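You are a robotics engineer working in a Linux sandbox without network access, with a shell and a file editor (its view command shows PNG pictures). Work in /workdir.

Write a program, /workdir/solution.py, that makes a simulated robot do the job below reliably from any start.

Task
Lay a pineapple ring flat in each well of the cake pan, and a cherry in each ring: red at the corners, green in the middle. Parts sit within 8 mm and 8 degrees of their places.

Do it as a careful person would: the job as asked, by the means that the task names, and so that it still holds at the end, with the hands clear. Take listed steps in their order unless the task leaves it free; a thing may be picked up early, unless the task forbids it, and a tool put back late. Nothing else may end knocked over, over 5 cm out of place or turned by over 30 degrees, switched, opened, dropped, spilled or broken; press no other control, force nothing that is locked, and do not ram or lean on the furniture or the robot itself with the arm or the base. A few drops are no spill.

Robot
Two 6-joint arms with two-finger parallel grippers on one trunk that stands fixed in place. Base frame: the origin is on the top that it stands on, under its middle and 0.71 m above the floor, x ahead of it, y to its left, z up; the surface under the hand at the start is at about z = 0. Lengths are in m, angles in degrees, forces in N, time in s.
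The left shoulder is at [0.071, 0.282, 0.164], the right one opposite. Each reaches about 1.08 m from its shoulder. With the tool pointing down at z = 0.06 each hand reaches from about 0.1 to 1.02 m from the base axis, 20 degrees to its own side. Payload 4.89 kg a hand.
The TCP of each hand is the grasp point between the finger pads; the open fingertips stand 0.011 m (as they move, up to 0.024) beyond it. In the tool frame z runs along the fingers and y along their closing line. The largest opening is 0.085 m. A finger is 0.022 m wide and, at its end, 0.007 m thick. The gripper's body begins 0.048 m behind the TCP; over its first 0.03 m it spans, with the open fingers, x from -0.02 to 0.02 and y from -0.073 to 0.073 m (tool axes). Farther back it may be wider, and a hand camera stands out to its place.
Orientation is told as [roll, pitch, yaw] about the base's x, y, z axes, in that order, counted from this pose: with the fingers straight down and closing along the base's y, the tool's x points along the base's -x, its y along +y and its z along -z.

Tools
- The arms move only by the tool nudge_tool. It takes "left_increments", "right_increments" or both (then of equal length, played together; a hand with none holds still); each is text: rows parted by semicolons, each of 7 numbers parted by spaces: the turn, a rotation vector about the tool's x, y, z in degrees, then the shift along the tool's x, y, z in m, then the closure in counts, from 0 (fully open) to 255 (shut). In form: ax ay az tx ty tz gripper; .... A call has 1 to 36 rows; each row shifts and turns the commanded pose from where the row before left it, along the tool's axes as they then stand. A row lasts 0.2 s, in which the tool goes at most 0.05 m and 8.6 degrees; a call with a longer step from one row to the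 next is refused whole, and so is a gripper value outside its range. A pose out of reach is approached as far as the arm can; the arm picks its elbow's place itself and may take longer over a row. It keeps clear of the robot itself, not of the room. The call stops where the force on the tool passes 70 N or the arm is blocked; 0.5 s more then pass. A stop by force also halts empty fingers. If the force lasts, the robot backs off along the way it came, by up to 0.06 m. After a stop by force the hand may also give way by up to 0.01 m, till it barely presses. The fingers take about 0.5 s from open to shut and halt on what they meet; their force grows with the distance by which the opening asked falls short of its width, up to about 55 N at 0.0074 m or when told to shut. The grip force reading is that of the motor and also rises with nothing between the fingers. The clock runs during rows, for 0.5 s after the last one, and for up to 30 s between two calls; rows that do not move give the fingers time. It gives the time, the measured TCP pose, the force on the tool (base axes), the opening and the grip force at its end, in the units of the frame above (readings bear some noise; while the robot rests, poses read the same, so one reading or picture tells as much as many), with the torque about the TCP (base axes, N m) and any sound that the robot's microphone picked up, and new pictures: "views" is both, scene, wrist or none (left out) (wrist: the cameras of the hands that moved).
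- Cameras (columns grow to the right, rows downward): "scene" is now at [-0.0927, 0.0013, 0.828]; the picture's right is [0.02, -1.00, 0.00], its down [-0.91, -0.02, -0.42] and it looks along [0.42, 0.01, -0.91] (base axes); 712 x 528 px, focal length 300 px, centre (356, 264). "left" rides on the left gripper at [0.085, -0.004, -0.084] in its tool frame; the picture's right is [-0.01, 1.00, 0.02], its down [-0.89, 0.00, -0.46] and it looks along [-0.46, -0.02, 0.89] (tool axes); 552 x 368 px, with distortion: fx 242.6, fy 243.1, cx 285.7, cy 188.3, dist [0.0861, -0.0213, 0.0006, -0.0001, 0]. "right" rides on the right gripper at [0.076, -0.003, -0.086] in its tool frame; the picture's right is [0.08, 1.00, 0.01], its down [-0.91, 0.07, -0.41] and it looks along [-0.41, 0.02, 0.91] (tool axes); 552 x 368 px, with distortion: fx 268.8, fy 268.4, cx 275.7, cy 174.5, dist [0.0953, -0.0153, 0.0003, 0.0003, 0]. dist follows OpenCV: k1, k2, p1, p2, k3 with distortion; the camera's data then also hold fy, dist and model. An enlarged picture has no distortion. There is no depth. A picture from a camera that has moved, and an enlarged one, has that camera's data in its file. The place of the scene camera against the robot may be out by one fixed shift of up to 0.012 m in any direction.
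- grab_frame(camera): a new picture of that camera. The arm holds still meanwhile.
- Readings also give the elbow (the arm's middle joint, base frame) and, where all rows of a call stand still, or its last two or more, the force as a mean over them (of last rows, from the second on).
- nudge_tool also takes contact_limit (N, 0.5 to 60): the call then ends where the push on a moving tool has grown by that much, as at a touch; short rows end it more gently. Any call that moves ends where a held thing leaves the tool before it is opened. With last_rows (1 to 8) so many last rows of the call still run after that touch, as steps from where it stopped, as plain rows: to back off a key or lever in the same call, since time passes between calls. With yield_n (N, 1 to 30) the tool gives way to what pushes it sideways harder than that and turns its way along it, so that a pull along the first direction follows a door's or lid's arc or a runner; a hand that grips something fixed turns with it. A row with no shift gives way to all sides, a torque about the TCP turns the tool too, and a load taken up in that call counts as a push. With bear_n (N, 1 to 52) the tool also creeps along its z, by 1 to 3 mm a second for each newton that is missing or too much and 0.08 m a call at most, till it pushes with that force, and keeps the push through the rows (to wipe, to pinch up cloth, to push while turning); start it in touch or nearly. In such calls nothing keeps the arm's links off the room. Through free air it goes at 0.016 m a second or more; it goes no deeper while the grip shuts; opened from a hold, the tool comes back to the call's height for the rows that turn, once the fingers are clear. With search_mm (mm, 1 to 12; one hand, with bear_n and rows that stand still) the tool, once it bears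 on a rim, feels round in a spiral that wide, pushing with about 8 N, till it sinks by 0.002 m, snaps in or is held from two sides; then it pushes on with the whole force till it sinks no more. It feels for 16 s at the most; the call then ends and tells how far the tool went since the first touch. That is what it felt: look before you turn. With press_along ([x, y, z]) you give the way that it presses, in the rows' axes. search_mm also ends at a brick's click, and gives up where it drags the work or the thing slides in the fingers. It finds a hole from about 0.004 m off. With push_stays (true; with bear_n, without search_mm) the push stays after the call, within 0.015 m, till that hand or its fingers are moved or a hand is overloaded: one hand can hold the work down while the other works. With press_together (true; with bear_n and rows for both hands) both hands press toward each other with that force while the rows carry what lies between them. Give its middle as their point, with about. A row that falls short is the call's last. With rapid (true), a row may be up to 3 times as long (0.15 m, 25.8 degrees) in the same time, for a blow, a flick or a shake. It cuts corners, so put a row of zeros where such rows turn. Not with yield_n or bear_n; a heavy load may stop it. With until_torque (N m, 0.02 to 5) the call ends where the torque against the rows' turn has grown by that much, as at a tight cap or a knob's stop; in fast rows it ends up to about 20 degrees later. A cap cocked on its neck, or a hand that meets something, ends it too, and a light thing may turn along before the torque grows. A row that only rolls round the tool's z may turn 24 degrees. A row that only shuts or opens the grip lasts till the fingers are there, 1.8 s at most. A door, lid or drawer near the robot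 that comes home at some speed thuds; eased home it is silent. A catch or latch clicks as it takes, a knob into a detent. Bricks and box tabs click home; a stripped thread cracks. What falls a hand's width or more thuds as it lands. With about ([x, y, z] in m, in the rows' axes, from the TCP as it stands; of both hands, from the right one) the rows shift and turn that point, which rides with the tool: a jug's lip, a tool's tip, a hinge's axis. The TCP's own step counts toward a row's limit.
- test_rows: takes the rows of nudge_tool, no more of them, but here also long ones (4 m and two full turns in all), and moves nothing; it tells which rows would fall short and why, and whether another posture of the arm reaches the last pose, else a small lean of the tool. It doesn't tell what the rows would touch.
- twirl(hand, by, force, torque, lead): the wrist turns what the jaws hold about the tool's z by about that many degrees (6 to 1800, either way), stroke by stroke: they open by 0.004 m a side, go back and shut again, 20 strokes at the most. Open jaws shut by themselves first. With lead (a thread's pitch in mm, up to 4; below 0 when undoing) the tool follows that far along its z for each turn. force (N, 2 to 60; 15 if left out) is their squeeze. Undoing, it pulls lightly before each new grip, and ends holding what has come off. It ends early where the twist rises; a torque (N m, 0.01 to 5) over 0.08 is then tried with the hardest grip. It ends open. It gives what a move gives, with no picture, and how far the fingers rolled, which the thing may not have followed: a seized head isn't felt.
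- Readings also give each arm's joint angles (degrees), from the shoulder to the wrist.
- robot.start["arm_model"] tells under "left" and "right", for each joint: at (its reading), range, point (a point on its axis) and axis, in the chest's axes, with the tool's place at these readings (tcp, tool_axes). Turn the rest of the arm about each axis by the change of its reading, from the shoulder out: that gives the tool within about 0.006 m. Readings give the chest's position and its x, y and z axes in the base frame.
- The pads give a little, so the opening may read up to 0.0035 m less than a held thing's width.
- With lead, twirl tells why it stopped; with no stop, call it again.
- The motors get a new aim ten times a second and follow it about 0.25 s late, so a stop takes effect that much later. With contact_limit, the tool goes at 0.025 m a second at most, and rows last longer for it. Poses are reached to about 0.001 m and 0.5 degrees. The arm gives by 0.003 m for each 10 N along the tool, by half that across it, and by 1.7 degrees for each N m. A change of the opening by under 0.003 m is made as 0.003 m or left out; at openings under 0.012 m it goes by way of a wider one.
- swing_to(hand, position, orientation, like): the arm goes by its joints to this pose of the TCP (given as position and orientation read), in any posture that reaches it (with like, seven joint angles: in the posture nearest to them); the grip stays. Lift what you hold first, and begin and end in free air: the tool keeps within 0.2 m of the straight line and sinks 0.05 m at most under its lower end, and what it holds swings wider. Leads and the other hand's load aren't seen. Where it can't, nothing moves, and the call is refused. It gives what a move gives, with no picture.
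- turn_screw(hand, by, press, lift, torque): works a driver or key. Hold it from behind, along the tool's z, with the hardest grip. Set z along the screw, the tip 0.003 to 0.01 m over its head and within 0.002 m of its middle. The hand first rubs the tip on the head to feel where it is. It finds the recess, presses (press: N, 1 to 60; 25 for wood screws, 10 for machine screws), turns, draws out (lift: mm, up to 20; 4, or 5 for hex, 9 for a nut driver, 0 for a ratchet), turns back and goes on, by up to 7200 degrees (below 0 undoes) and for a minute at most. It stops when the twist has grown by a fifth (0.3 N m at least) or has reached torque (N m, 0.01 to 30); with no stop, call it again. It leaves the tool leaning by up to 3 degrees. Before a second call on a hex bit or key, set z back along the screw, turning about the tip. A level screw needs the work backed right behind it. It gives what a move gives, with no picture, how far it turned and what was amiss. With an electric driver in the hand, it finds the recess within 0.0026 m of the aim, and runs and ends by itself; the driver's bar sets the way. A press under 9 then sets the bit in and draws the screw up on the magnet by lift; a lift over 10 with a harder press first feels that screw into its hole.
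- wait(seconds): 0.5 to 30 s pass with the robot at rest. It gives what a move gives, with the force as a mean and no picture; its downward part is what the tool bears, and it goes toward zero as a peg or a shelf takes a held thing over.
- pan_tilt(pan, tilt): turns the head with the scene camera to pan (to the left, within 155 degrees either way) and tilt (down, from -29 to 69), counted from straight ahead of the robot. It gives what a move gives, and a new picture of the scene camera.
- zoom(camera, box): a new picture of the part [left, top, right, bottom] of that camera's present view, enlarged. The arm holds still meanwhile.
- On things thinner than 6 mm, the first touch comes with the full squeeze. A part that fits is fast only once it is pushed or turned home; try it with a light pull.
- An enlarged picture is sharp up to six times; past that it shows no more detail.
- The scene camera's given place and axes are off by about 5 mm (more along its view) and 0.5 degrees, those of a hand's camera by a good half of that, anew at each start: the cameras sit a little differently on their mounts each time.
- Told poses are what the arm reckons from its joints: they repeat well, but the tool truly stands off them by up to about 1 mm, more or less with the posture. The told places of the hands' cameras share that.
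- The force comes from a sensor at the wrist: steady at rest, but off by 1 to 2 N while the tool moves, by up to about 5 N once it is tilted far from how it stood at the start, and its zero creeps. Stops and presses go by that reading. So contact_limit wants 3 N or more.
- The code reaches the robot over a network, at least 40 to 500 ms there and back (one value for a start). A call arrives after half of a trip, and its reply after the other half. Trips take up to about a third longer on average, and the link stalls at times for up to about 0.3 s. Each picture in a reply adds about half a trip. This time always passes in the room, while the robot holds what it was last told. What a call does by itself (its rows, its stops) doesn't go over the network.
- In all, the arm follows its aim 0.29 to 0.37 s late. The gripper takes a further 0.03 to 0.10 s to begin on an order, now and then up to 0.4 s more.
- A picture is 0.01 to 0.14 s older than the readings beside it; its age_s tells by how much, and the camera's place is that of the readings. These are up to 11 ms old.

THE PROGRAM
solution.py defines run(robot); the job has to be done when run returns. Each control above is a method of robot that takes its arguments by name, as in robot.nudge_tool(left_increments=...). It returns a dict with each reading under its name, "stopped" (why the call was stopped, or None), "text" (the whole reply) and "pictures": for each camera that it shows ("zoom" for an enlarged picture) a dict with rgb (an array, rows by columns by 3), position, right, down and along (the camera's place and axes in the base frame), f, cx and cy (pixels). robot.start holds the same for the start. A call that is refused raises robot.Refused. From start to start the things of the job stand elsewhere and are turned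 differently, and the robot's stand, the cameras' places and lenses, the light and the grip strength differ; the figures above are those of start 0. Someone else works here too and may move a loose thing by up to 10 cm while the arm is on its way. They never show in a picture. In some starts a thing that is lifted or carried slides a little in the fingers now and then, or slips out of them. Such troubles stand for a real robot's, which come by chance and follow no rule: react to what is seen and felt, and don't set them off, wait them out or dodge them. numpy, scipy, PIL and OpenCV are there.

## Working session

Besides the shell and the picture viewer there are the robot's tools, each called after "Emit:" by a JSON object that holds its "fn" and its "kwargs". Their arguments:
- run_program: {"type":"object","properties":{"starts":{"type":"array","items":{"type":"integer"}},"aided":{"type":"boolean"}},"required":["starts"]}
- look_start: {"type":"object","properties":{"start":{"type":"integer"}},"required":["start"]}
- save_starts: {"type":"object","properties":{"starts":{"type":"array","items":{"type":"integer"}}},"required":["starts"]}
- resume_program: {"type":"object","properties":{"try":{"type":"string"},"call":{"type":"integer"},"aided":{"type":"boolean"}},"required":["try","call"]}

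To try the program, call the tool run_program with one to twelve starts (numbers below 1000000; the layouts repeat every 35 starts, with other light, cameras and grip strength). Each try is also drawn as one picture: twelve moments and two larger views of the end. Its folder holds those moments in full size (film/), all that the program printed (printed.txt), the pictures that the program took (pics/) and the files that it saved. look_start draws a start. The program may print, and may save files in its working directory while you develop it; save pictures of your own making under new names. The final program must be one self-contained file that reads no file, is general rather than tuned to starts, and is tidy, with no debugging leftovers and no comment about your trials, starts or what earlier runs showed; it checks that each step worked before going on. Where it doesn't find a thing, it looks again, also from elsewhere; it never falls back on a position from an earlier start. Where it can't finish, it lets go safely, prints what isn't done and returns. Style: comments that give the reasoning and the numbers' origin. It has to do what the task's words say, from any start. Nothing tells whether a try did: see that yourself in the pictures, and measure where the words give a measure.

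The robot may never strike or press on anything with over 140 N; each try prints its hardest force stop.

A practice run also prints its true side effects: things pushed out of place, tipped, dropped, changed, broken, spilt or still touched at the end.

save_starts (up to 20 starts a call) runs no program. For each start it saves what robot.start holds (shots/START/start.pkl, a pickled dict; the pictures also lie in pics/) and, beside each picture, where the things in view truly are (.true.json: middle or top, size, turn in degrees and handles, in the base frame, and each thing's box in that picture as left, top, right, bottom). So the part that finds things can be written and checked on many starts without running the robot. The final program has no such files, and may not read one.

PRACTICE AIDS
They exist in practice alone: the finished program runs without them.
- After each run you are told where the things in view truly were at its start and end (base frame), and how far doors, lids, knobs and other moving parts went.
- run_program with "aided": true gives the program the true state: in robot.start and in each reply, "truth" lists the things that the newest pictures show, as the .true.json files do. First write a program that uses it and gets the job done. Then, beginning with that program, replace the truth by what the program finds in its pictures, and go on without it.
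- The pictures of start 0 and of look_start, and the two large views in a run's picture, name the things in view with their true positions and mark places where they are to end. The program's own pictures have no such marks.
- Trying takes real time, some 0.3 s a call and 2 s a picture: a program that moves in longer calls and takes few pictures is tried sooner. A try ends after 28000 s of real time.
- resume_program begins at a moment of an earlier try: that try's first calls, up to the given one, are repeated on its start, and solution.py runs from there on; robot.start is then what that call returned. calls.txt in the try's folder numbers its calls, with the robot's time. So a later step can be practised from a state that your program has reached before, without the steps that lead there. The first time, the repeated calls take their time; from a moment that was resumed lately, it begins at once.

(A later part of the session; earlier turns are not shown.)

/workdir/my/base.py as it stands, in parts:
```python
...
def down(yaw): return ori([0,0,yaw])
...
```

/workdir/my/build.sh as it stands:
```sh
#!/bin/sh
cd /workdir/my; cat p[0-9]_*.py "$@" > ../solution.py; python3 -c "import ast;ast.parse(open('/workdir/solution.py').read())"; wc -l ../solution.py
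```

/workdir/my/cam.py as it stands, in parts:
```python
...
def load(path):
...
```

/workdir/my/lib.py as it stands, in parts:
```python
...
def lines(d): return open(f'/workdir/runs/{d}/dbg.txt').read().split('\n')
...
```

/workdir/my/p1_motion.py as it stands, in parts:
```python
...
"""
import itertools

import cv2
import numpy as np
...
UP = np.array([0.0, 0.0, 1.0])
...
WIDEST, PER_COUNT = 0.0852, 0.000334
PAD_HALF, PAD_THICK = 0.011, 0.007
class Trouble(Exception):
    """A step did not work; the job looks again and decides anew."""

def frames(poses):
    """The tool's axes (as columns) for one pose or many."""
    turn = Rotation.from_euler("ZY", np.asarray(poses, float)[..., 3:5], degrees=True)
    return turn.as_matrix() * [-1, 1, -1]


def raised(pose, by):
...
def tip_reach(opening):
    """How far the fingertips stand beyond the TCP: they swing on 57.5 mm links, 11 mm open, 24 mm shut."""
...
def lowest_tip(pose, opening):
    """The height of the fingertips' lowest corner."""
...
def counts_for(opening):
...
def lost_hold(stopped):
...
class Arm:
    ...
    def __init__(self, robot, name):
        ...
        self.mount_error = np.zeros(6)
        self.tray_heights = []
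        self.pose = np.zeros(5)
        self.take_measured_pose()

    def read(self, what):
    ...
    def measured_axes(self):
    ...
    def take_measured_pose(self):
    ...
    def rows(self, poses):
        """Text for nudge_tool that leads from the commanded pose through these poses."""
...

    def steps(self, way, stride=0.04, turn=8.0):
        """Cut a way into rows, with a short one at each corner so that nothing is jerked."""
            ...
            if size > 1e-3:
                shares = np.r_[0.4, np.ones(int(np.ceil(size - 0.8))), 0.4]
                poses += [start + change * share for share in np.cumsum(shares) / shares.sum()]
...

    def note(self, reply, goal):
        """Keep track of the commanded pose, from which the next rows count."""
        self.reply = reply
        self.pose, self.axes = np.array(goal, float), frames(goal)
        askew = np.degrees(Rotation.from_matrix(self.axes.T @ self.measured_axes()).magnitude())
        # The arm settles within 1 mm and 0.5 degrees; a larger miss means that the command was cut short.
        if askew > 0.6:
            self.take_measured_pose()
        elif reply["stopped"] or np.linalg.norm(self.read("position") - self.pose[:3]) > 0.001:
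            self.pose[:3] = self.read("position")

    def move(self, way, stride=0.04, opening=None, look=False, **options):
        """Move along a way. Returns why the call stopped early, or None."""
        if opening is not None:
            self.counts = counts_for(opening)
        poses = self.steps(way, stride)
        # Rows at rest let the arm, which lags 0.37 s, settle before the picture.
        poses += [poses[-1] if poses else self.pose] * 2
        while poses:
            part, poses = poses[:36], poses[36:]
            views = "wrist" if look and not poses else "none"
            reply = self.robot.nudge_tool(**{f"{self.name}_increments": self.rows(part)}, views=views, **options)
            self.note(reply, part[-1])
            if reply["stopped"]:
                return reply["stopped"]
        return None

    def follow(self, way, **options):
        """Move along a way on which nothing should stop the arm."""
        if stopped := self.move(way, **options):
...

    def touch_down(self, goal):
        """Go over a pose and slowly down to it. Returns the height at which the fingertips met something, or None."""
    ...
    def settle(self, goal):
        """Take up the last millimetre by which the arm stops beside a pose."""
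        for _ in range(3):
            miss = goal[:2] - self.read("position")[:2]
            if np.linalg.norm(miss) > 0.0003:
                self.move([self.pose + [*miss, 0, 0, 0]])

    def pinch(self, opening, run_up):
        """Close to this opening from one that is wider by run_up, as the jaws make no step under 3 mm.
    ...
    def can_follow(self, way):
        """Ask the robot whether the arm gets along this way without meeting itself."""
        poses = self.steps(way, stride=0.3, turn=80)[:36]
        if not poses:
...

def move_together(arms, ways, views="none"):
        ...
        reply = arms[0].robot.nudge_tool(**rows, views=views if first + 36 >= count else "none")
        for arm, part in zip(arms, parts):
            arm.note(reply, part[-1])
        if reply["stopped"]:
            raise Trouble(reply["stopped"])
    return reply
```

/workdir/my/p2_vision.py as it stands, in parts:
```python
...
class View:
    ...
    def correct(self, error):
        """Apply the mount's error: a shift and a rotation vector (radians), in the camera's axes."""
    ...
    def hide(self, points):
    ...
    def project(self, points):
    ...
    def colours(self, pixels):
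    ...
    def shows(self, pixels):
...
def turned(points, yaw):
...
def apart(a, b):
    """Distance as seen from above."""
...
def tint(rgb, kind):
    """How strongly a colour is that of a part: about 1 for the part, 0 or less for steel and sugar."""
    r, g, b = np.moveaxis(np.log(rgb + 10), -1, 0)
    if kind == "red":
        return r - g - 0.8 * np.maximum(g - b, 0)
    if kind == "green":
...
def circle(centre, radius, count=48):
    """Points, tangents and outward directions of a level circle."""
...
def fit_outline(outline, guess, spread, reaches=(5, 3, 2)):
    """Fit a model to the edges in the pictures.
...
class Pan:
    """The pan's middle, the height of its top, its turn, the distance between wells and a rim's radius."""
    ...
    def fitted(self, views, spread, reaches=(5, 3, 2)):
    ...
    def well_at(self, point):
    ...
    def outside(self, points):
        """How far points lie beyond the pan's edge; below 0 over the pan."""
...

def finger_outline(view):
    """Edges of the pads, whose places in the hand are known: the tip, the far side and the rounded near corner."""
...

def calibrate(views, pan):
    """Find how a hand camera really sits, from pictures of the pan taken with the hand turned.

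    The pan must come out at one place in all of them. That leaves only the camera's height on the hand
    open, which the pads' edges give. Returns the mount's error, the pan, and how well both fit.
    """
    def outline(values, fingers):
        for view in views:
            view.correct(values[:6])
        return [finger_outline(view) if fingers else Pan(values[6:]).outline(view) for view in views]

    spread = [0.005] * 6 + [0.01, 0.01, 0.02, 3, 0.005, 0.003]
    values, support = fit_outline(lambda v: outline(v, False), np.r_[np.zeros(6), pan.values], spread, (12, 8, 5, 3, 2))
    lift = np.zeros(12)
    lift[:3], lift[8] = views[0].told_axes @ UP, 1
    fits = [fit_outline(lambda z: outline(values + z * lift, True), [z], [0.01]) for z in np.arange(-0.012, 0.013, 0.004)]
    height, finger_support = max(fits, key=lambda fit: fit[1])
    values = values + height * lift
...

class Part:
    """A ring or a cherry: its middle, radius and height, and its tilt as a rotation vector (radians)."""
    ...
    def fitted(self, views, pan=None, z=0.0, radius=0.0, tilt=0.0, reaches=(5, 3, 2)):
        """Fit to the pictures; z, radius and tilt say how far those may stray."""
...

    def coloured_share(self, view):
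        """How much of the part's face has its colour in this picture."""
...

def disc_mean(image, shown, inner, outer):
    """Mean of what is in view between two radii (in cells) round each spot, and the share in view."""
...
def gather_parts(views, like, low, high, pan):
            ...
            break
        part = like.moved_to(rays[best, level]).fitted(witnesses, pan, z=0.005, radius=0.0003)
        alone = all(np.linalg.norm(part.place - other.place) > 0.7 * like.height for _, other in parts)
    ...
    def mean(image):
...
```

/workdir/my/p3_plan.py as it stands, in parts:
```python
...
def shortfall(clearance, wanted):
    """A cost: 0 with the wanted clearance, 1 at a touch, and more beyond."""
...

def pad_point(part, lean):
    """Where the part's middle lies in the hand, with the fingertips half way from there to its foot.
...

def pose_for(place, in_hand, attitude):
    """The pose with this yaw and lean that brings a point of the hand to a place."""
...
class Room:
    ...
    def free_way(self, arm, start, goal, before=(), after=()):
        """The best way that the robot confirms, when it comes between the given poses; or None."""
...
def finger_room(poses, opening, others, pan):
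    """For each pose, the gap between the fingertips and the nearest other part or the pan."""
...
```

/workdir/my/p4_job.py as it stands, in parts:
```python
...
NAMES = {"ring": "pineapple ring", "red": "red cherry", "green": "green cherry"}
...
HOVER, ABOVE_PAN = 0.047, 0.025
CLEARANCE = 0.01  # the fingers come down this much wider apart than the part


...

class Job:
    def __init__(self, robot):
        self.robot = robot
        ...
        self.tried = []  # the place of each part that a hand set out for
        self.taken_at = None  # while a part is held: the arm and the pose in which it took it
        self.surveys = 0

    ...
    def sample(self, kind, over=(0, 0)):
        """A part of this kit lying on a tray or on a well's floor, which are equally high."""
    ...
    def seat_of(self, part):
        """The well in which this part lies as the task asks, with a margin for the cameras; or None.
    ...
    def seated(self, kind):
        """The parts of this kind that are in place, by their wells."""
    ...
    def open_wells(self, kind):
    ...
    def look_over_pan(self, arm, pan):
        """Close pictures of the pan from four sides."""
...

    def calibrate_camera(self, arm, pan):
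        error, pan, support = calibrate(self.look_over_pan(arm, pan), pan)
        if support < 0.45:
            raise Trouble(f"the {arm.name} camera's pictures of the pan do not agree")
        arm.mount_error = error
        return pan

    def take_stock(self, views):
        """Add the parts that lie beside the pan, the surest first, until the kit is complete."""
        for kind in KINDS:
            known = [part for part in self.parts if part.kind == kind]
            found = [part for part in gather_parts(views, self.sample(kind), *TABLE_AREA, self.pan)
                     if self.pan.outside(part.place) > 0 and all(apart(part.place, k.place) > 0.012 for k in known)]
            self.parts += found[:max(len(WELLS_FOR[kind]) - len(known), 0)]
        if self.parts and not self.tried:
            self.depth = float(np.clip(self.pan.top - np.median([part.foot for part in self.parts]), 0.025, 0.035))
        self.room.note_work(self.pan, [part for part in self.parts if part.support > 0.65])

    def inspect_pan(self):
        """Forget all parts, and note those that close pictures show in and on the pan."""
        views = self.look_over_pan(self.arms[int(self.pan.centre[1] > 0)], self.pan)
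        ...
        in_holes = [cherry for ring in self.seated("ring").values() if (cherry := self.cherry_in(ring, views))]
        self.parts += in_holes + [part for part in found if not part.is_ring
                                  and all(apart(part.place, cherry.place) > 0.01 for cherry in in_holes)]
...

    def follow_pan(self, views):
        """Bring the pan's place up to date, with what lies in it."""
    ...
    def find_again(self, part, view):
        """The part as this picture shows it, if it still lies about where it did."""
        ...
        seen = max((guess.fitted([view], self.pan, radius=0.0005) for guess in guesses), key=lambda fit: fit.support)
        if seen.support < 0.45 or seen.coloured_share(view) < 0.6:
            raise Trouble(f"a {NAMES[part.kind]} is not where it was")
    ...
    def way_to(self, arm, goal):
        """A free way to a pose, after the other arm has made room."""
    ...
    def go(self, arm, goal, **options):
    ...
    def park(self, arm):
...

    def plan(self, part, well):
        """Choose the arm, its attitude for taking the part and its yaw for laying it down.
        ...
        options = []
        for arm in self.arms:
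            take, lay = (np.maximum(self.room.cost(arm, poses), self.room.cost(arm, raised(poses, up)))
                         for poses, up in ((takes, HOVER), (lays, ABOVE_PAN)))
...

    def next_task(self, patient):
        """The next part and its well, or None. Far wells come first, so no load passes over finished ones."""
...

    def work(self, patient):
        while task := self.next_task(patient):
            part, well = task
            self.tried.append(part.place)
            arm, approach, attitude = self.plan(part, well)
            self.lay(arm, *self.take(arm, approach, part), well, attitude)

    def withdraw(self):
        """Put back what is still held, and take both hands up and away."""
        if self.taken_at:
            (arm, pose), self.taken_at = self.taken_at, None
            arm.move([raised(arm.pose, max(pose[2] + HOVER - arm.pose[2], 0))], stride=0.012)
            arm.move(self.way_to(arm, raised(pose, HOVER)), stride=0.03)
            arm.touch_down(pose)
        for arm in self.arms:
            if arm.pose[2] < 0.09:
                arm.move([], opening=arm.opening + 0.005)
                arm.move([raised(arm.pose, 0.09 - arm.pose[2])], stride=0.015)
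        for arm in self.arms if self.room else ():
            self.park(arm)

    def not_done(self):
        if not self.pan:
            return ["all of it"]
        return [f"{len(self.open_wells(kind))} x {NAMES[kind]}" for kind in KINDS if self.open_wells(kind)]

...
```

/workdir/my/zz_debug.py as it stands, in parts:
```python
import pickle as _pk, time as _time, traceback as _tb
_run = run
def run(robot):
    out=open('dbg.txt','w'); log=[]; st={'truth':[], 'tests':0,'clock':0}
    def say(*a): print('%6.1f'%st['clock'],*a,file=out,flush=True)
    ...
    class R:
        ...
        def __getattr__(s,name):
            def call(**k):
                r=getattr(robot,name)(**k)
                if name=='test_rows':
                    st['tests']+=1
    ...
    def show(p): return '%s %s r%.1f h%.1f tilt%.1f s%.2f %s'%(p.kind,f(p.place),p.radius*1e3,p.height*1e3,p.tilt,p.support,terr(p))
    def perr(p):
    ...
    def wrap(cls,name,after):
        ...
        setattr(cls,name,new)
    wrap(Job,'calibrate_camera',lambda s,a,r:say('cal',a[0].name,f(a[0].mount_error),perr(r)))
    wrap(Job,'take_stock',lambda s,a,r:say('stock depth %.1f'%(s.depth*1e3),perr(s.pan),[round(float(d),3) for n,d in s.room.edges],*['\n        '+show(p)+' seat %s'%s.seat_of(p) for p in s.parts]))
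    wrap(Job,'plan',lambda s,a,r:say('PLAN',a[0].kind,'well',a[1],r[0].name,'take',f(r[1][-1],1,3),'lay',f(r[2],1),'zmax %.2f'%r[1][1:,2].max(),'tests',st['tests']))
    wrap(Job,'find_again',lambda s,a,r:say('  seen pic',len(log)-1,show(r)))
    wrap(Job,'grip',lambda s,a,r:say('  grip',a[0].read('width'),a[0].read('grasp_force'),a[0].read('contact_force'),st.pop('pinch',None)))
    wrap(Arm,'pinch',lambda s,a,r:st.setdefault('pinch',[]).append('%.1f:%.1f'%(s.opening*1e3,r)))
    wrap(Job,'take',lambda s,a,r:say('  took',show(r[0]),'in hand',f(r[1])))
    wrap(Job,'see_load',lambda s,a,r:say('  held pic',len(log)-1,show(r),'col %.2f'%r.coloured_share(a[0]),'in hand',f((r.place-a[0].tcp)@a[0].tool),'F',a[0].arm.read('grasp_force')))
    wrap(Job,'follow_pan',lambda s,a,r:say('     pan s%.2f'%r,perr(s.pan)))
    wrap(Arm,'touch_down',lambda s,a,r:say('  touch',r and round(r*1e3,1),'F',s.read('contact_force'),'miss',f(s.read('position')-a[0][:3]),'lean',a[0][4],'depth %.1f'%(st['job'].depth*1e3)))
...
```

View /workdir/runs/017_start9/film.png

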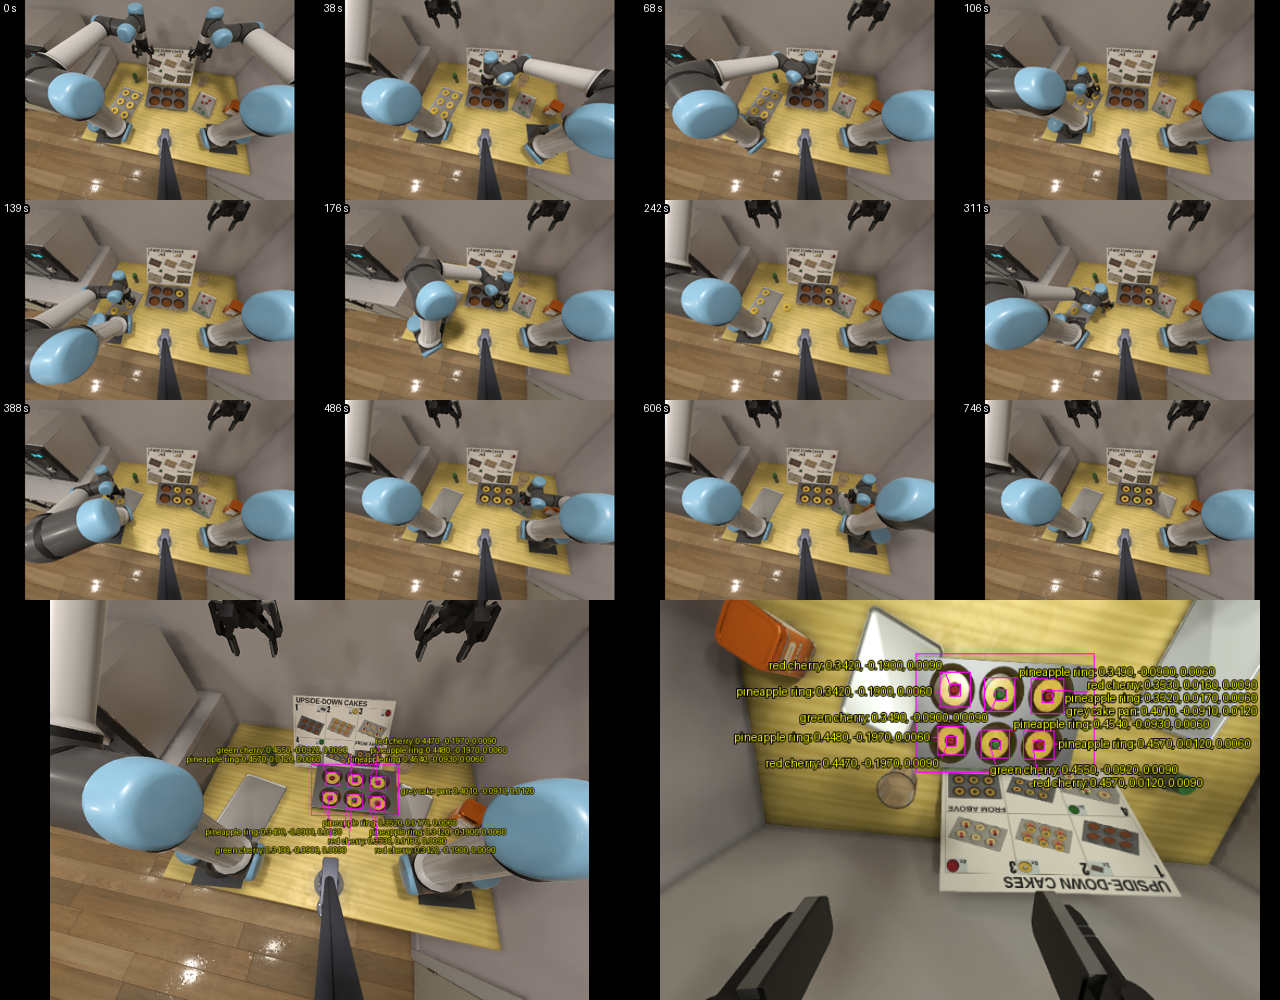

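```bash
cd /workdir/my; python3 - <<'EOF'
import pickle
D=pickle.load(open('../runs/017_start9/dbg.pkl','rb'))
for i in (25,26,27,28):
    r=D['log'][i]; print(i,r['stopped'],[k for k in r if k not in D['log'][24]]); print('\n'.join(l[:400] for l in r['text'].split('\n') if 'left' not in l[:6] and 'chest' not in l and 'pic' not in l)[:900]); print()
EOF
```

```text
25 None ["right joints allow a turn about the tool's z of"]
clock: 194.4
right_position: [0.1798, 0.3415, 0.0634]
right_orientation: [0.3, 0.0, 164.6]
right_contact_force: [-0.2, -0.3, -0.1]
right_mean force: [-0.23, 0.08, 0.12]
right_ft_torque: [0.06, -0.05, 0.03]
right_width: 0.0752
right_grasp_force: 0.1
right_joint angles: [71.0, 45.2, 0.0, 68.5, 113.4, 90.0, -93.5]
right_elbow: [0.1511, -0.1331, 0.4642]
right joints allow a turn about the tool's z of: [20.0, 0.0]
head pan, tilt: [4.6, 62.7]

26 None ['right hand out of reach, approached as far as the arm can', "right joints allow a turn about the tool's z of"]
clock: 195.7
right_position: [0.1798, 0.3428, 0.0594]
right_orientation: [0.3, 0.0, 164.5]
right_contact_force: [0.3, -0.2, 0.3]
right_ft_torque: [0.03, 0.02, 0.0]
right_width: 0.0752
right_grasp_force: 0.0
right_joint angles: [71.1, 45.6, 0.0, 68.4, 113.7, 90.0, -93.5]
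right_elbow: [0.152, -0.131, 0.461]
right hand out of reach, approached as far as the arm can: row 2 (row 2: the arm would meet the other arm; short by 0.011 m and 0.0 degrees)
right joints allow a turn about the tool's z of: [10.0, 0.0]
head pan, tilt: [4.6, 62.7]

27 None ['right hand out of reach, approached as far as the arm can', "right joints allow a turn about the tool's z of"]
clock: 214.9
right_position: [0.1779, 0.3434, 0.0206]
right_orientation: [0.3, 0.0, 164.5]
right_contact_force: [-0.1, 0.2, 0.1]
right_ft_torque: [-0.03, -0.01, -0.02]
right_width: 0.0647
right_grasp_force: 2.3
right_joint angles: [71.2, 48.1, 0.0, 70.1, 117.9, 90.0, -93.3]
right_elbow: [0.1549, -0.1181, 0.448]
right hand out of reach, approached as far as the arm can: row 1 (row 1: the arm would meet the other arm; short by 0.004 m and 0.0 degrees)
right joints allow a turn about the tool's z of: [50.0, -20.0]
head pan, tilt: [4.6, 62.7]

28 None ["right joints allow a turn about the tool's z of"]
clock: 219.9
right_position: [0.418, -0.0077, 0.0686]
right_orientation: [0.0, 0.2, 104.8]
right_contact_force: [-0.1, 0.4, 0.6]
right_mean force: [-0.03, -0.16, 0.46]
right_ft_torque: [-0.04, -0.01, -0.01]
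right_width: 0.064
right_grasp_force: 0.0
right_joint angles: [34.9, 18.3, 0.0, 112.6, 130.9, 90.1, -69.9]
right_elbow: [0.166, -0.3381, 0.568]
right joints allow a turn about the tool's z of: [240.0, -100.0]
head pan, tilt: [4.6, 62.7]
```

```bash
cd /workdir/my; cat > slides.py <<'EOF'
from lib import *
for d in sorted(sum([glob.glob(f'../runs/{a}_*') for a in sys.argv[1:]],[])):
    d=d.split('/')[-1]; D=pickle.load(open(f'/workdir/runs/{d}/dbg.pkl','rb')); seq=[]
    def flush():
        if len(seq)>1 and (np.ptp([s[0] for s in seq],axis=0).max()>1.9 or max(s[1] for s in seq)>4): print(d,kind,*['%s t%d y%d F%s'%(np.round(s[0],0),s[1],s[2],s[3]) for s in seq])
        seq.clear()
    for l in lines(d):
        if 'PLAN' in l: flush()
        if 'held pic' in l:
            i=int(re.search(r'pic (\d+)',l).group(1)); r=D['log'][i]; h=list(r['pictures'])[0]; kind=l.split()[4]
            T=[t for t in r['truth'] if t['name']==NAMES[kind]]
            if not T: continue
            p=np.array(r[h+'_position']); t=min(T,key=lambda t:np.linalg.norm(p-t['centre']))
            A=Rotation.from_euler('xyz',r[h+'_orientation'],degrees=True).as_matrix()*[-1,1,-1]
            if np.linalg.norm(t['centre']-p)<.04: seq.append(((t['centre']-p)@A*1e3,t['tilt'],(t['yaw']-r[h+'_orientation'][2])%360,r[h+'_grasp_force']))
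    flush()
EOF
python3 slides.py 016 017
```

```text
016_start70 red [-2.  0. 20.] t0 y238 F1.1 [-2. -1. 20.] t0 y238 F1.4 [-1. -1. 16.] t0 y238 F1.2
017_start70 ring [0. 1. 5.] t1 y0 F3.1 [-1.  0.  9.] t2 y0 F3.2 [-0.  0. 10.] t2 y0 F3.7
```

```bash
cd /workdir/my
python3 - <<'EOF'
def sub(f,a,b):
    s=open(f).read(); assert s.count(a)==1,(f,a,s.count(a)); open(f,'w').write(s.replace(a,b))
def cut(f,a,b,new=''):
    s=open(f).read(); i=s.index(a); j=s.index(b,i) if b else len(s); open(f,'w').write(s[:i]+new+s[j:])
# ---- motion
f='p1_motion.py'
cut(f,'    def note(self','    def follow(self','''    def note(self, reply, goal):
        """Keep track of the commanded pose, from which the next rows count. Returns why the call ended early."""
        self.reply = reply
        self.pose, self.axes = np.array(goal, float), frames(goal)
        askew = np.degrees(Rotation.from_matrix(self.axes.T @ self.measured_axes()).magnitude())
        miss = np.linalg.norm(self.read("position") - self.pose[:3])
        # The arm settles within 1 mm and 0.5 degrees; a larger miss means that the command was cut short.
        if askew > 0.6:
            self.take_measured_pose()
        elif reply["stopped"] or miss > 0.001:
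            self.pose[:3] = self.read("position")
        return reply["stopped"] or (f"the {self.name} arm fell short" if miss > 0.004 or askew > 3 else None)

    def move(self, way, stride=0.04, opening=None, look=False, **options):
        """Move along a way. Returns why it ended early, or None."""
        if opening is not None:
            self.counts = counts_for(opening)
        poses = self.steps(way, stride)
        # Rows at rest let the arm, which lags 0.37 s, settle before the picture.
        poses += [poses[-1] if poses else self.pose] * 2
        while poses:
            part, poses = poses[:36], poses[36:]
            views = "wrist" if look and not poses else "none"
            reply = self.robot.nudge_tool(**{f"{self.name}_increments": self.rows(part)}, views=views, **options)
            if stopped := self.note(reply, part[-1]):
                return stopped
        return None

''')
sub(f,'''        for arm, part in zip(arms, parts):
            arm.note(reply, part[-1])
        if reply["stopped"]:
            raise Trouble(reply["stopped"])
    return reply
''','''        for stopped in [arm.note(reply, part[-1]) for arm, part in zip(arms, parts)]:
            if stopped:
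                raise Trouble(stopped)
''')
sub(f,'''def steps(self, way, stride=0.04, turn=8.0):''','''def steps(self, way, stride=0.04, turn=8.0, ease=(0.4,)):''')
sub(f,'shares = np.r_[0.4, np.ones(int(np.ceil(size - 0.8))), 0.4]','shares = np.r_[ease, np.ones(int(np.ceil(size - 2 * sum(ease)))), ease]')
sub(f,'self.steps(way, stride=0.3, turn=80)[:36]','self.steps(way, stride=0.2, turn=60, ease=())[:36]')
sub(f,'''        for _ in range(3):
            miss = goal[:2] - self.read("position")[:2]
            if np.linalg.norm(miss) > 0.0003:
                self.move([self.pose + [*miss, 0, 0, 0]])''','''        for _ in range(3):
            miss = goal[:2] - self.read("position")[:2]
            if np.linalg.norm(miss) > 0.0004:
                self.move([self.pose + [*miss * 0.7, 0, 0, 0]])''')
sub(f,'''def frames(poses)''','''class Slipped(Trouble):
    """The part is no longer between the fingers."""


def frames(poses)''')
# ---- vision
f='p2_vision.py'
sub(f,'return r - g - 0.8 * np.maximum(g - b, 0)','return 1.3 * (r - g - 0.3 * np.maximum(g - b, 0) - 0.2)')
sub(f,'about 1 for the part, 0 or less for steel and sugar','about 1 for the part, 0 or less for steel')
cut(f,'def finger_outline','class Part:','''def calibrate(views, pan):
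    """Find how a hand camera really sits, from pictures of the pan taken with the hand turned.

    The pan must come out at one place in all of them. That leaves only the camera's height on the hand
    open. Returns the mount's error, the pan, and how well they fit.
    """
    def outline(values):
        for view in views:
            view.correct(values[:6])
        return [Pan(values[6:]).outline(view) for view in views]

    spread = [0.005] * 6 + [0.01, 0.01, 0.02, 3, 0.005, 0.003]
    values, support = fit_outline(outline, np.r_[np.zeros(6), pan.values], spread, (12, 8, 5, 3, 2))
    return values[:6], Pan(values[6:]), support


''')
cut(f,'    def coloured_share','def disc_mean','''    def tint_in(self, view):
        """How strongly the part's face has its colour in this picture."""
        middle = UP * self.height / 2 * self.is_ring
        shares = (0.6, 0.8) if self.is_ring else (0.3, 0.6)
        points = np.concatenate([circle(middle, self.radius * share, 16)[0] for share in shares])
        pixels = view.project(self.place + points @ self.axes.T)
        shown = view.shows(pixels)
        return np.median(tint(view.colours(pixels[None])[0], self.kind)[shown]) if shown.sum() >= 6 else 0.0


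''')
# ---- plan
f='p3_plan.py'
cut(f,'def pad_point','def pose_for','''def pad_point(part, aside):
    """Where the part's middle lies in the hand. Its sides are round, so the pads reach half way down to its foot."""
    return np.stack(np.broadcast_arrays(aside, 0.0, tip_reach(2 * part.radius) - part.height / 4), -1)


def around(pose, margin):
    return [np.add(pose, [x, y, 0, 0, 0]) for x, y in ((margin, 0), (0, margin), (-margin, 0), (0, -margin), (0, 0))]


''')
open(f,'a').write('''

def fit_fingers(part, attitudes, others, pan):
    """For each attitude, the best way for the fingers round a part: its cost, the part's place in the hand,
    and how much wider than the part they come down.
    """
    # A leaning pad takes the part nearer to its low corner, so that this corner stays off the tray.
    usual = -0.006 * np.minimum(attitudes[:, 1] / 20, 1)
    choices = np.array(list(itertools.product((0, -0.003, -0.006, -0.008, 0.004, 0.008), (0.01, 0.0045))))
    costs = []
    for aside, clearance in choices:
        poses = pose_for(part.place, pad_point(part, aside), attitudes)
        room = finger_room(poses, 2 * part.radius + clearance, others, pan)
        too_low = np.maximum(aside - usual, 0) * np.sin(np.radians(attitudes[:, 1]))
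        costs.append(6 * np.sqrt(shortfall(room, 0.005)) + 200 * np.abs(aside - usual) + 3000 * too_low + (clearance < 0.01))
    aside, clearance = choices[np.argmin(costs, 0)].T
    # A tilted ring is taken across its level diameter.
    slope = np.abs(np.cross(frames(poses)[..., 1], np.r_[part.values[5:], 0])[:, 2]) * (part.tilt > 8)
    return np.min(costs, 0) + 20 * slope, pad_point(part, aside), clearance
''')
# ---- job
f='p4_job.py'
sub(f,'''CLEARANCE = 0.01  # the fingers come down this much wider apart than the part
''','''Grasp = namedtuple("Grasp", "arm approach in_hand clearance laying")
''')
sub('p1_motion.py','import itertools\n','import itertools\nfrom collections import namedtuple\n')
sub('p1_motion.py','''        self.tray_heights = []
''','''        self.sugar_tint = 0.0  # how red an empty well looks to its camera
        self.tray_heights = []  # as its fingertips felt them
''')
sub(f,'class Job:\n','''class Load:
    """A part between the fingers: where it was taken, and its place and tilt in the tool's axes."""

    def __init__(self, arm, part):
        self.arm, self.origin = arm, arm.pose.copy()
        self.note(part)
        self.in_hand[1] = 0  # closing has centred it

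    def note(self, part):
        self.part, axes = part, self.arm.measured_axes()
        self.in_hand, self.tilt = (part.place - self.arm.read("position")) @ axes, np.r_[part.values[5:], 0] @ axes

    def check(self, view):
        """See how the part now sits, and blank it out. One picture tells a ring's height, but not a cherry's."""
        values = [*view.tcp + view.tool @ self.in_hand, *self.part.values[3:5], *(view.tool @ self.tilt)[:2]]
        expected = Part(self.part.kind, values)
        freedom = dict(z=0.001, tilt=4) if expected.is_ring else dict(radius=0.001)
        seen = expected.fitted([view], **freedom, reaches=(12, 6, 3, 2))
        if self.arm.read("grasp_force") < 1 and (seen.support < 0.35 or seen.tint_in(view) < 0.25):
            raise Slipped(f"a {NAMES[seen.kind]} slipped out")
        self.note(seen if seen.support > 0.5 else expected)
        outline = self.part.outline(view)[1]
        view.hide(outline + 0.002 * (outline - self.part.place) / self.part.radius)


class Job:
''')
sub(f,'''        self.taken_at = None  # while a part is held: the arm and the pose in which it took it
''','''        self.failed_lifts = 0  # in a row; each makes the next grip a little firmer
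        self.load = None
''')
cut(f,'    def calibrate_camera','    def take_stock','''    def calibrate_camera(self, arm, pan):
        """Learn how this hand's camera sits; a light touch between four wells gives its height. Returns the pan."""
        views = self.look_over_pan(arm, pan)
        error, pan, support = calibrate(views, pan)
        if support < 0.45:
            raise Trouble(f"the {arm.name} camera's pictures of the pan do not agree")
        pose = min((self.poke_at(arm, wells.mean(0)) for wells in (pan.wells[:4], pan.wells[2:])), key=lambda o: o[0])[1]
        self.go(arm, raised(pose, 0.02), opening=POKING)
        top = arm.touch_down(raised(pose, -0.016))
        arm.follow([raised(pose, 0.06)], stride=0.015, look=True)
        after = self.view(arm)
        after.correct(error)
        if top is None or pan.fitted([after], [0.003, 0.003, 0, 1, 0, 0])[1] < 0.45:
            raise Trouble("the pan is not where it was")
        arm.mount_error = error + np.r_[views[0].told_axes @ UP * (top - pan.top), 0, 0, 0]
        floors = [Part("red", [*well - self.depth * UP, 0.01, 0]) for well in pan.wells]
        arm.sugar_tint = max(np.median([floor.tint_in(view) for floor in floors for view in views]), 0)
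        return Pan([*pan.centre[:2], top, *pan.values[3:]])

''')
cut(f,'        self.parts += in_holes + [part','    def follow_pan','''        holes = [ring.place for ring in self.seated("ring").values()]
        self.parts += in_holes + [part for part in found
                                  if not part.is_ring and all(apart(part.place, hole) > 0.009 for hole in holes)]

    def cherry_in(self, ring, views):
        """The cherry in this ring's hole, or None. Its outline merges with the hole's, so colour decides."""
        for kind, least in (("red", views[0].arm.sugar_tint + 0.25), ("green", 0.3)):
            cherry = self.sample(kind, ring.place)
            tints = [cherry.tint_in(view) for view in views if cherry.outline(view, self.pan)[3].mean() > 0.7]
            if tints and np.percentile(tints, 35) > least:
                return cherry
        return None

''')
sub(f,'seen.support < 0.45 or seen.coloured_share(view) < 0.6','seen.support < 0.45 or seen.tint_in(view) < 0.15')
cut(f,'    def plan(self','    def next_task','''    def poke_at(self, arm, place):
        """The cost and the pose of the freest attitude in which the fingertips, nearly shut, are at a place."""
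        attitudes = np.array(list(itertools.product(range(-180, 181, 15), (0, 10, 20, 30))))
        poses = pose_for(place, UP * tip_reach(POKING), attitudes)
        poses[:, 2] += PAD_HALF * np.sin(np.radians(attitudes[:, 1]))
        cost = self.room.cost(arm, poses) + (attitudes[:, 1] / 15) ** 2 + np.abs(attitudes[:, 0] - arm.pose[3]) / 1000
        return cost.min(), poses[cost.argmin()]

    def plan(self, part, well):
        """Choose the arm, its attitude for taking the part and its yaw for laying it down.

        The lean stays the same throughout, so that the part stays level. It is needed close to an arm's foot.
        """
        yaws, leans = np.arange(-180, 181, 15.0), np.arange(0, 41, 10.0)
        attitudes = np.array([(yaw, lean) for lean in leans for yaw in yaws])
        fingers, in_hand, clearances = fit_fingers(part, attitudes, [p for p in self.parts if p is not part], self.pan)
        takes, lays = (pose_for(place, in_hand, attitudes) for place in (part.place, self.pan.wells[well]))
        options = []
        for arm in self.arms:
            take, lay = (np.maximum(self.room.cost(arm, poses), self.room.cost(arm, raised(poses, up)))
                         for poses, up in ((takes, HOVER), (lays, ABOVE_PAN)))
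            take += fingers - fingers.min() + (attitudes[:, 1] / 20) ** 2 + np.abs(attitudes[:, 0] - arm.pose[3]) / 1000
            turn = np.abs(yaws[:, None] - yaws) / 500
            total = take.reshape(len(leans), -1, 1) + lay.reshape(len(leans), 1, -1) + turn
            for k, costs in enumerate(total.reshape(len(attitudes), -1) + 3 * (arm.side * part.place[1] < 0)):
                options.append((costs.min(), arm, k, yaws[np.argsort(costs)[[0, 2]]]))
        options = sorted((option for option in options if option[0] < 30), key=lambda option: option[0])
        # The close looks will shift the poses by some millimetres, so there should be room round them.
        for margin, (_, arm, k, laying_yaws) in itertools.product((0.008, 0.002), options[:4] + options[4:40:3]):
            self.park(self.arms[arm is self.arms[0]])
            hover = raised(takes[k], HOVER)
            approach = self.room.free_way(arm, arm.pose, hover, after=around(hover, margin) + around(takes[k], margin))
            for yaw in laying_yaws if approach is not None else ():
                lay = pose_for(self.pan.wells[well], in_hand[k], (yaw, hover[4]))
                if self.room.free_way(arm, hover, raised(lay, ABOVE_PAN), approach, around(lay, margin)) is not None:
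                    return Grasp(arm, approach, in_hand[k], clearances[k], lay[3:])
        raise Trouble(f"a {NAMES[part.kind]} is out of reach")

    # ---- handling

    def grip(self, arm, part, clearance):
        """Close little by little until the pads just bear on the part.

        Little more than a millimetre further on, a cherry can burst and a ring buckles. Empty jaws read up to 0.4 N.
        """
        width = 2 * max(self.sample(part.kind).radius, part.radius) + 0.0005
        step, least = (2 * PER_COUNT, 1.4) if part.is_ring else (PER_COUNT, 0.65)
        for opening in np.arange(width, 0.88 * width - 0.002, -step):
            if arm.pinch(opening, clearance - 0.0005) > least + 0.3 * min(self.failed_lifts, 3):
                return
        raise Trouble(f"the fingers found no {NAMES[part.kind]}")

    def feel_for(self, arm, part, pose):
        """Come down beside the part until the fingertips touch what it lies on. Returns it at that height."""
        touched = arm.touch_down(raised(pose, -part.height / 4 - 0.004))
        # A touch well above where the camera puts the part's foot is a tray's rim or a neighbour.
        if touched is None or touched > part.foot + 0.0035 or part.tilt > 8 or self.pan.outside(part.place) < 0:
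            return part
        if abs(self.pan.top - self.depth - touched) < 0.005:
            arm.tray_heights.append(touched)
            self.depth = self.pan.top - np.median(arm.tray_heights)
        height = self.sample(part.kind).height
        return Part(part.kind, [*part.place[:2], touched + height / 2, part.radius, height])

    def take(self, part, grasp):
        arm, attitude, on_tray = grasp.arm, grasp.approach[-1][3:], self.sample(part.kind, part.place)
        arm.follow(grasp.approach, opening=2 * on_tray.radius + grasp.clearance, look=True)
        views = [self.view(arm)]
        seen = self.find_again(on_tray if abs(part.foot - on_tray.foot) < 0.004 and part.tilt < 8 else part, views[0])
        # A last look with the fingertips just over it; the two pictures together also give its height.
        arm.follow([raised(pose_for(seen.place, grasp.in_hand, attitude), seen.height + 0.003)], stride=0.015, look=True)
        views.append(self.view(arm))
        seen = self.find_again(seen, views[1]).fitted(views, self.pan, z=0.001, radius=0.0005)
        seen = self.feel_for(arm, seen, pose_for(seen.place, grasp.in_hand, attitude)).fitted(views, self.pan, radius=0.0005)
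        pose = pose_for(seen.place, grasp.in_hand, attitude)
        pose[2] = max(pose[2], arm.read("position")[2] + 0.0005)
        arm.follow([pose], stride=0.003)
        self.grip(arm, seen, grasp.clearance)
        self.load = Load(arm, seen)
        self.carry(raised(pose, HOVER), 0.012)
        self.parts.remove(part)

    def carry(self, goal, stride):
        """Move with the load, and see at the end that it came along. Returns that picture.

        So light a grip is sometimes taken for a loss, which stops the arm; the picture decides.
        """
        arm = self.load.arm
        for _ in range(8):
            stopped = arm.move(self.way_to(arm, goal) if apart(arm.pose, goal) > 0.015 else [goal], stride, look=True)
            view = self.view(arm)
            try:
                self.load.check(view)
            except Slipped:
                self.load = None
                raise
            if not stopped:
                return view
            if not lost_hold(stopped):
                break
        raise Trouble(stopped)

    def lay(self, well, attitude):
        """Lower the load into a well as far as the fingers fit, let go, and see how it lies."""
        load, target = self.load, self.pan.wells[well]
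        arm, kind, ring = load.arm, load.part.kind, None
        droop = load.part.radius * np.sin(np.radians(load.part.tilt))
        for height, stride in ((ABOVE_PAN, 0.03), (0.012 if kind == "ring" else 0.003, 0.01)):
            view = self.carry(raised(pose_for(target, load.in_hand, attitude), height + droop), stride)
            self.follow_pan([view])
            target = self.pan.wells[well].copy()
            if kind != "ring":
                # A cherry that misses the hole's middle by over 1.5 mm rolls in, so both are taken from one picture.
                ring = self.find_again(self.sample("ring", self.seated("ring")[well].place), view)
                target[:2] = ring.place[:2]
        level = pose_for(target, load.in_hand, attitude)
        # Beside a ring the fingers fit only 6 mm into the well; with a cherry they stop just over the ring.
        lowest = ring.top + 0.001 if ring else self.pan.top - 0.006
        release = raised(level, lowest - lowest_tip(level, arm.opening))
        if arm.touch_down(release) is not None:
            arm.move([raised(arm.pose, 0.001 if ring else 0.003)], stride=0.003)
        elif ring:
            arm.settle(release)
        arm.move([], opening=arm.opening + 0.004)
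        self.load = None
        arm.follow([raised(arm.pose, 0.02)], stride=0.008)
        arm.follow([raised(level, 0.055)], stride=0.02, opening=0.07, look=True)
        view = self.view(arm)
        self.follow_pan([view])
        laid = self.cherry_in(ring, [view]) if ring else self.find_again(self.sample(kind, target), view)
        if not laid or self.seat_of(laid) != well or (not ring and apart(laid.place, self.pan.wells[well]) > 0.005):
            raise Trouble(f"a {NAMES[kind]} did not come to lie in its place")
        self.parts.append(laid)

    def centre_ring(self, ring, well):
        """Slide a ring that lies askew in a well to its middle, with the fingertips resting lightly on its hole."""
        middle = self.sample("ring", self.pan.wells[well])
        (_, pose), arm = min(((self.poke_at(arm, ring.place), arm) for arm in self.arms), key=lambda option: option[0][0])
        self.go(arm, raised(pose, HOVER), opening=POKING, look=True)
        view = self.view(arm)
        self.follow_pan([view])
        seen = self.find_again(ring, view)
        arm.touch_down(pose + [*(seen.place - ring.place)[:2], 0, 0, 0])
        arm.move([arm.pose + [*(middle.place - seen.place)[:2], 0, 0, 0]], stride=0.001, bear_n=3)
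        arm.follow([raised(arm.pose, 0.08)], stride=0.01, look=True)
        self.parts = [part for part in self.parts if apart(part.place, ring.place) > 0.005]
        self.parts.append(self.find_again(middle, self.view(arm)))

''')
cut(f,'    def work(self','        for arm in self.arms:\n            if arm.pose[2] < 0.09','''    def work(self, patient):
        while task := self.next_task(patient):
            part, well = task
            self.tried.append(part.place)
            under = self.pan.well_at(part.place)
            if part.is_ring and under in self.open_wells("ring") and part.place[2] < self.pan.top + 0.002:
                self.centre_ring(part, under)
                continue
            grasp = self.plan(part, well)
            try:
                self.take(part, grasp)
            except Slipped:
                self.failed_lifts += 1
                continue
            self.failed_lifts = 0
            self.lay(well, grasp.laying)

    def withdraw(self):
        """Put back what is still held, and take both hands up and away."""
        if load := self.load:
            self.load, above = None, raised(load.origin, HOVER)
            load.arm.move([raised(load.arm.pose, max(above[2] - load.arm.pose[2], 0))], stride=0.012)
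            load.arm.move(self.way_to(load.arm, above), stride=0.03)
            load.arm.touch_down(load.origin)
''')
sub(f,'Grasp = namedtuple','''POKING = 0.004  # the opening for touching and sliding things with the fingertips
Grasp = namedtuple''')
sub('p2_vision.py','.fitted(witnesses, pan, z=0.005, radius=0.0003)','.fitted(witnesses, pan, z=0.005, radius=0.0003, tilt=10)')
# ---- debug
f='zz_debug.py'
cut(f,"    wrap(Job,'plan'","    wrap(Job,'find_again'","""    wrap(Job,'plan',lambda s,a,r:say('PLAN',a[0].kind,'well',a[1],r.arm.name,'take',f(r.approach[-1],1,3),'lay',f(r.laying,1),'aside',f(r.in_hand[0]),'clr',f(r.clearance),'tests',st['tests']))
    wrap(Job,'centre_ring',lambda s,a,r:say('CENTRED',show(a[0]),'->',show(s.parts[-1]),'off %.1f'%(1e3*apart(s.pan.wells,s.parts[-1].place).min())))
""")
cut(f,"    wrap(Job,'take',","    wrap(Job,'follow_pan'","""    wrap(Load,'check',lambda s,a,r:say('  held pic',len(log)-1,show(s.part),'in hand',f(s.in_hand),'F',s.arm.read('grasp_force')))
""")
sub(f,"f(a[0].mount_error),perr(r))","f(a[0].mount_error),perr(r),'sugar %.2f'%a[0].sugar_tint)")
sub(f,"""                r=getattr(robot,name)(**k)
""","""                j=st.get('job'); drop=False
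                if DROP and name=='nudge_tool' and j and j.load and st['drops']<DROP[2]:
                    key=j.load.arm.name+'_increments'; rows=[x.split() for x in k.get(key,'').split(';')]
                    if key in k and sum(np.hypot(float(x[3]),float(x[4])) for x in rows)>.12 and rng.random()<DROP[not j.load.part.is_ring]:
                        n=len(rows)-2; m=int(rng.integers(0,n)) if rng.random()<.3 else int(rng.integers(max(n-9,0),n-2))
                        for x in rows[m:]: x[6]=str(max(int(x[6])-14,0))
                        k[key]='; '.join(' '.join(x) for x in rows[:m+2]); drop=True; st['drops']+=1
                r=getattr(robot,name)(**k)
                if drop: r=dict(r,stopped='DROP injected: the held thing left the tool')
""")
sub(f,"'tests':0,'clock':0}","'tests':0,'clock':0,'drops':0}; rng=np.random.default_rng(int(robot.start['left_position'][0]*1e4)%9973+SEED)")
sub(f,"_run = run\n","_run = run\nDROP=None; SEED=0\n")
open('zz_drop.py','w').write("DROP=(.5,.45,7); SEED=1\n")
EOF
./build.sh zz_debug.py zz_drop.py; python3 -c "
exec(open('/workdir/solution.py').read())
p=Part('red',[.3,.2,.013,.0104,.019]); pan=Pan([.3,0,.03,90,.097,.044])
att=np.array([(y,l) for l in (0,20.) for y in (0,90.)]); print(fit_fingers(p,att,[],pan))"
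```

```text
1346 ../solution.py
(array([0., 0., 0., 0.]), array([[ 0.        ,  0.        ,  0.01954084],
       [ 0.        ,  0.        ,  0.01954084],
       [-0.006     ,  0.        ,  0.01954084],
       [-0.006     ,  0.        ,  0.01954084]]), array([0.01, 0.01, 0.01, 0.01]))
```

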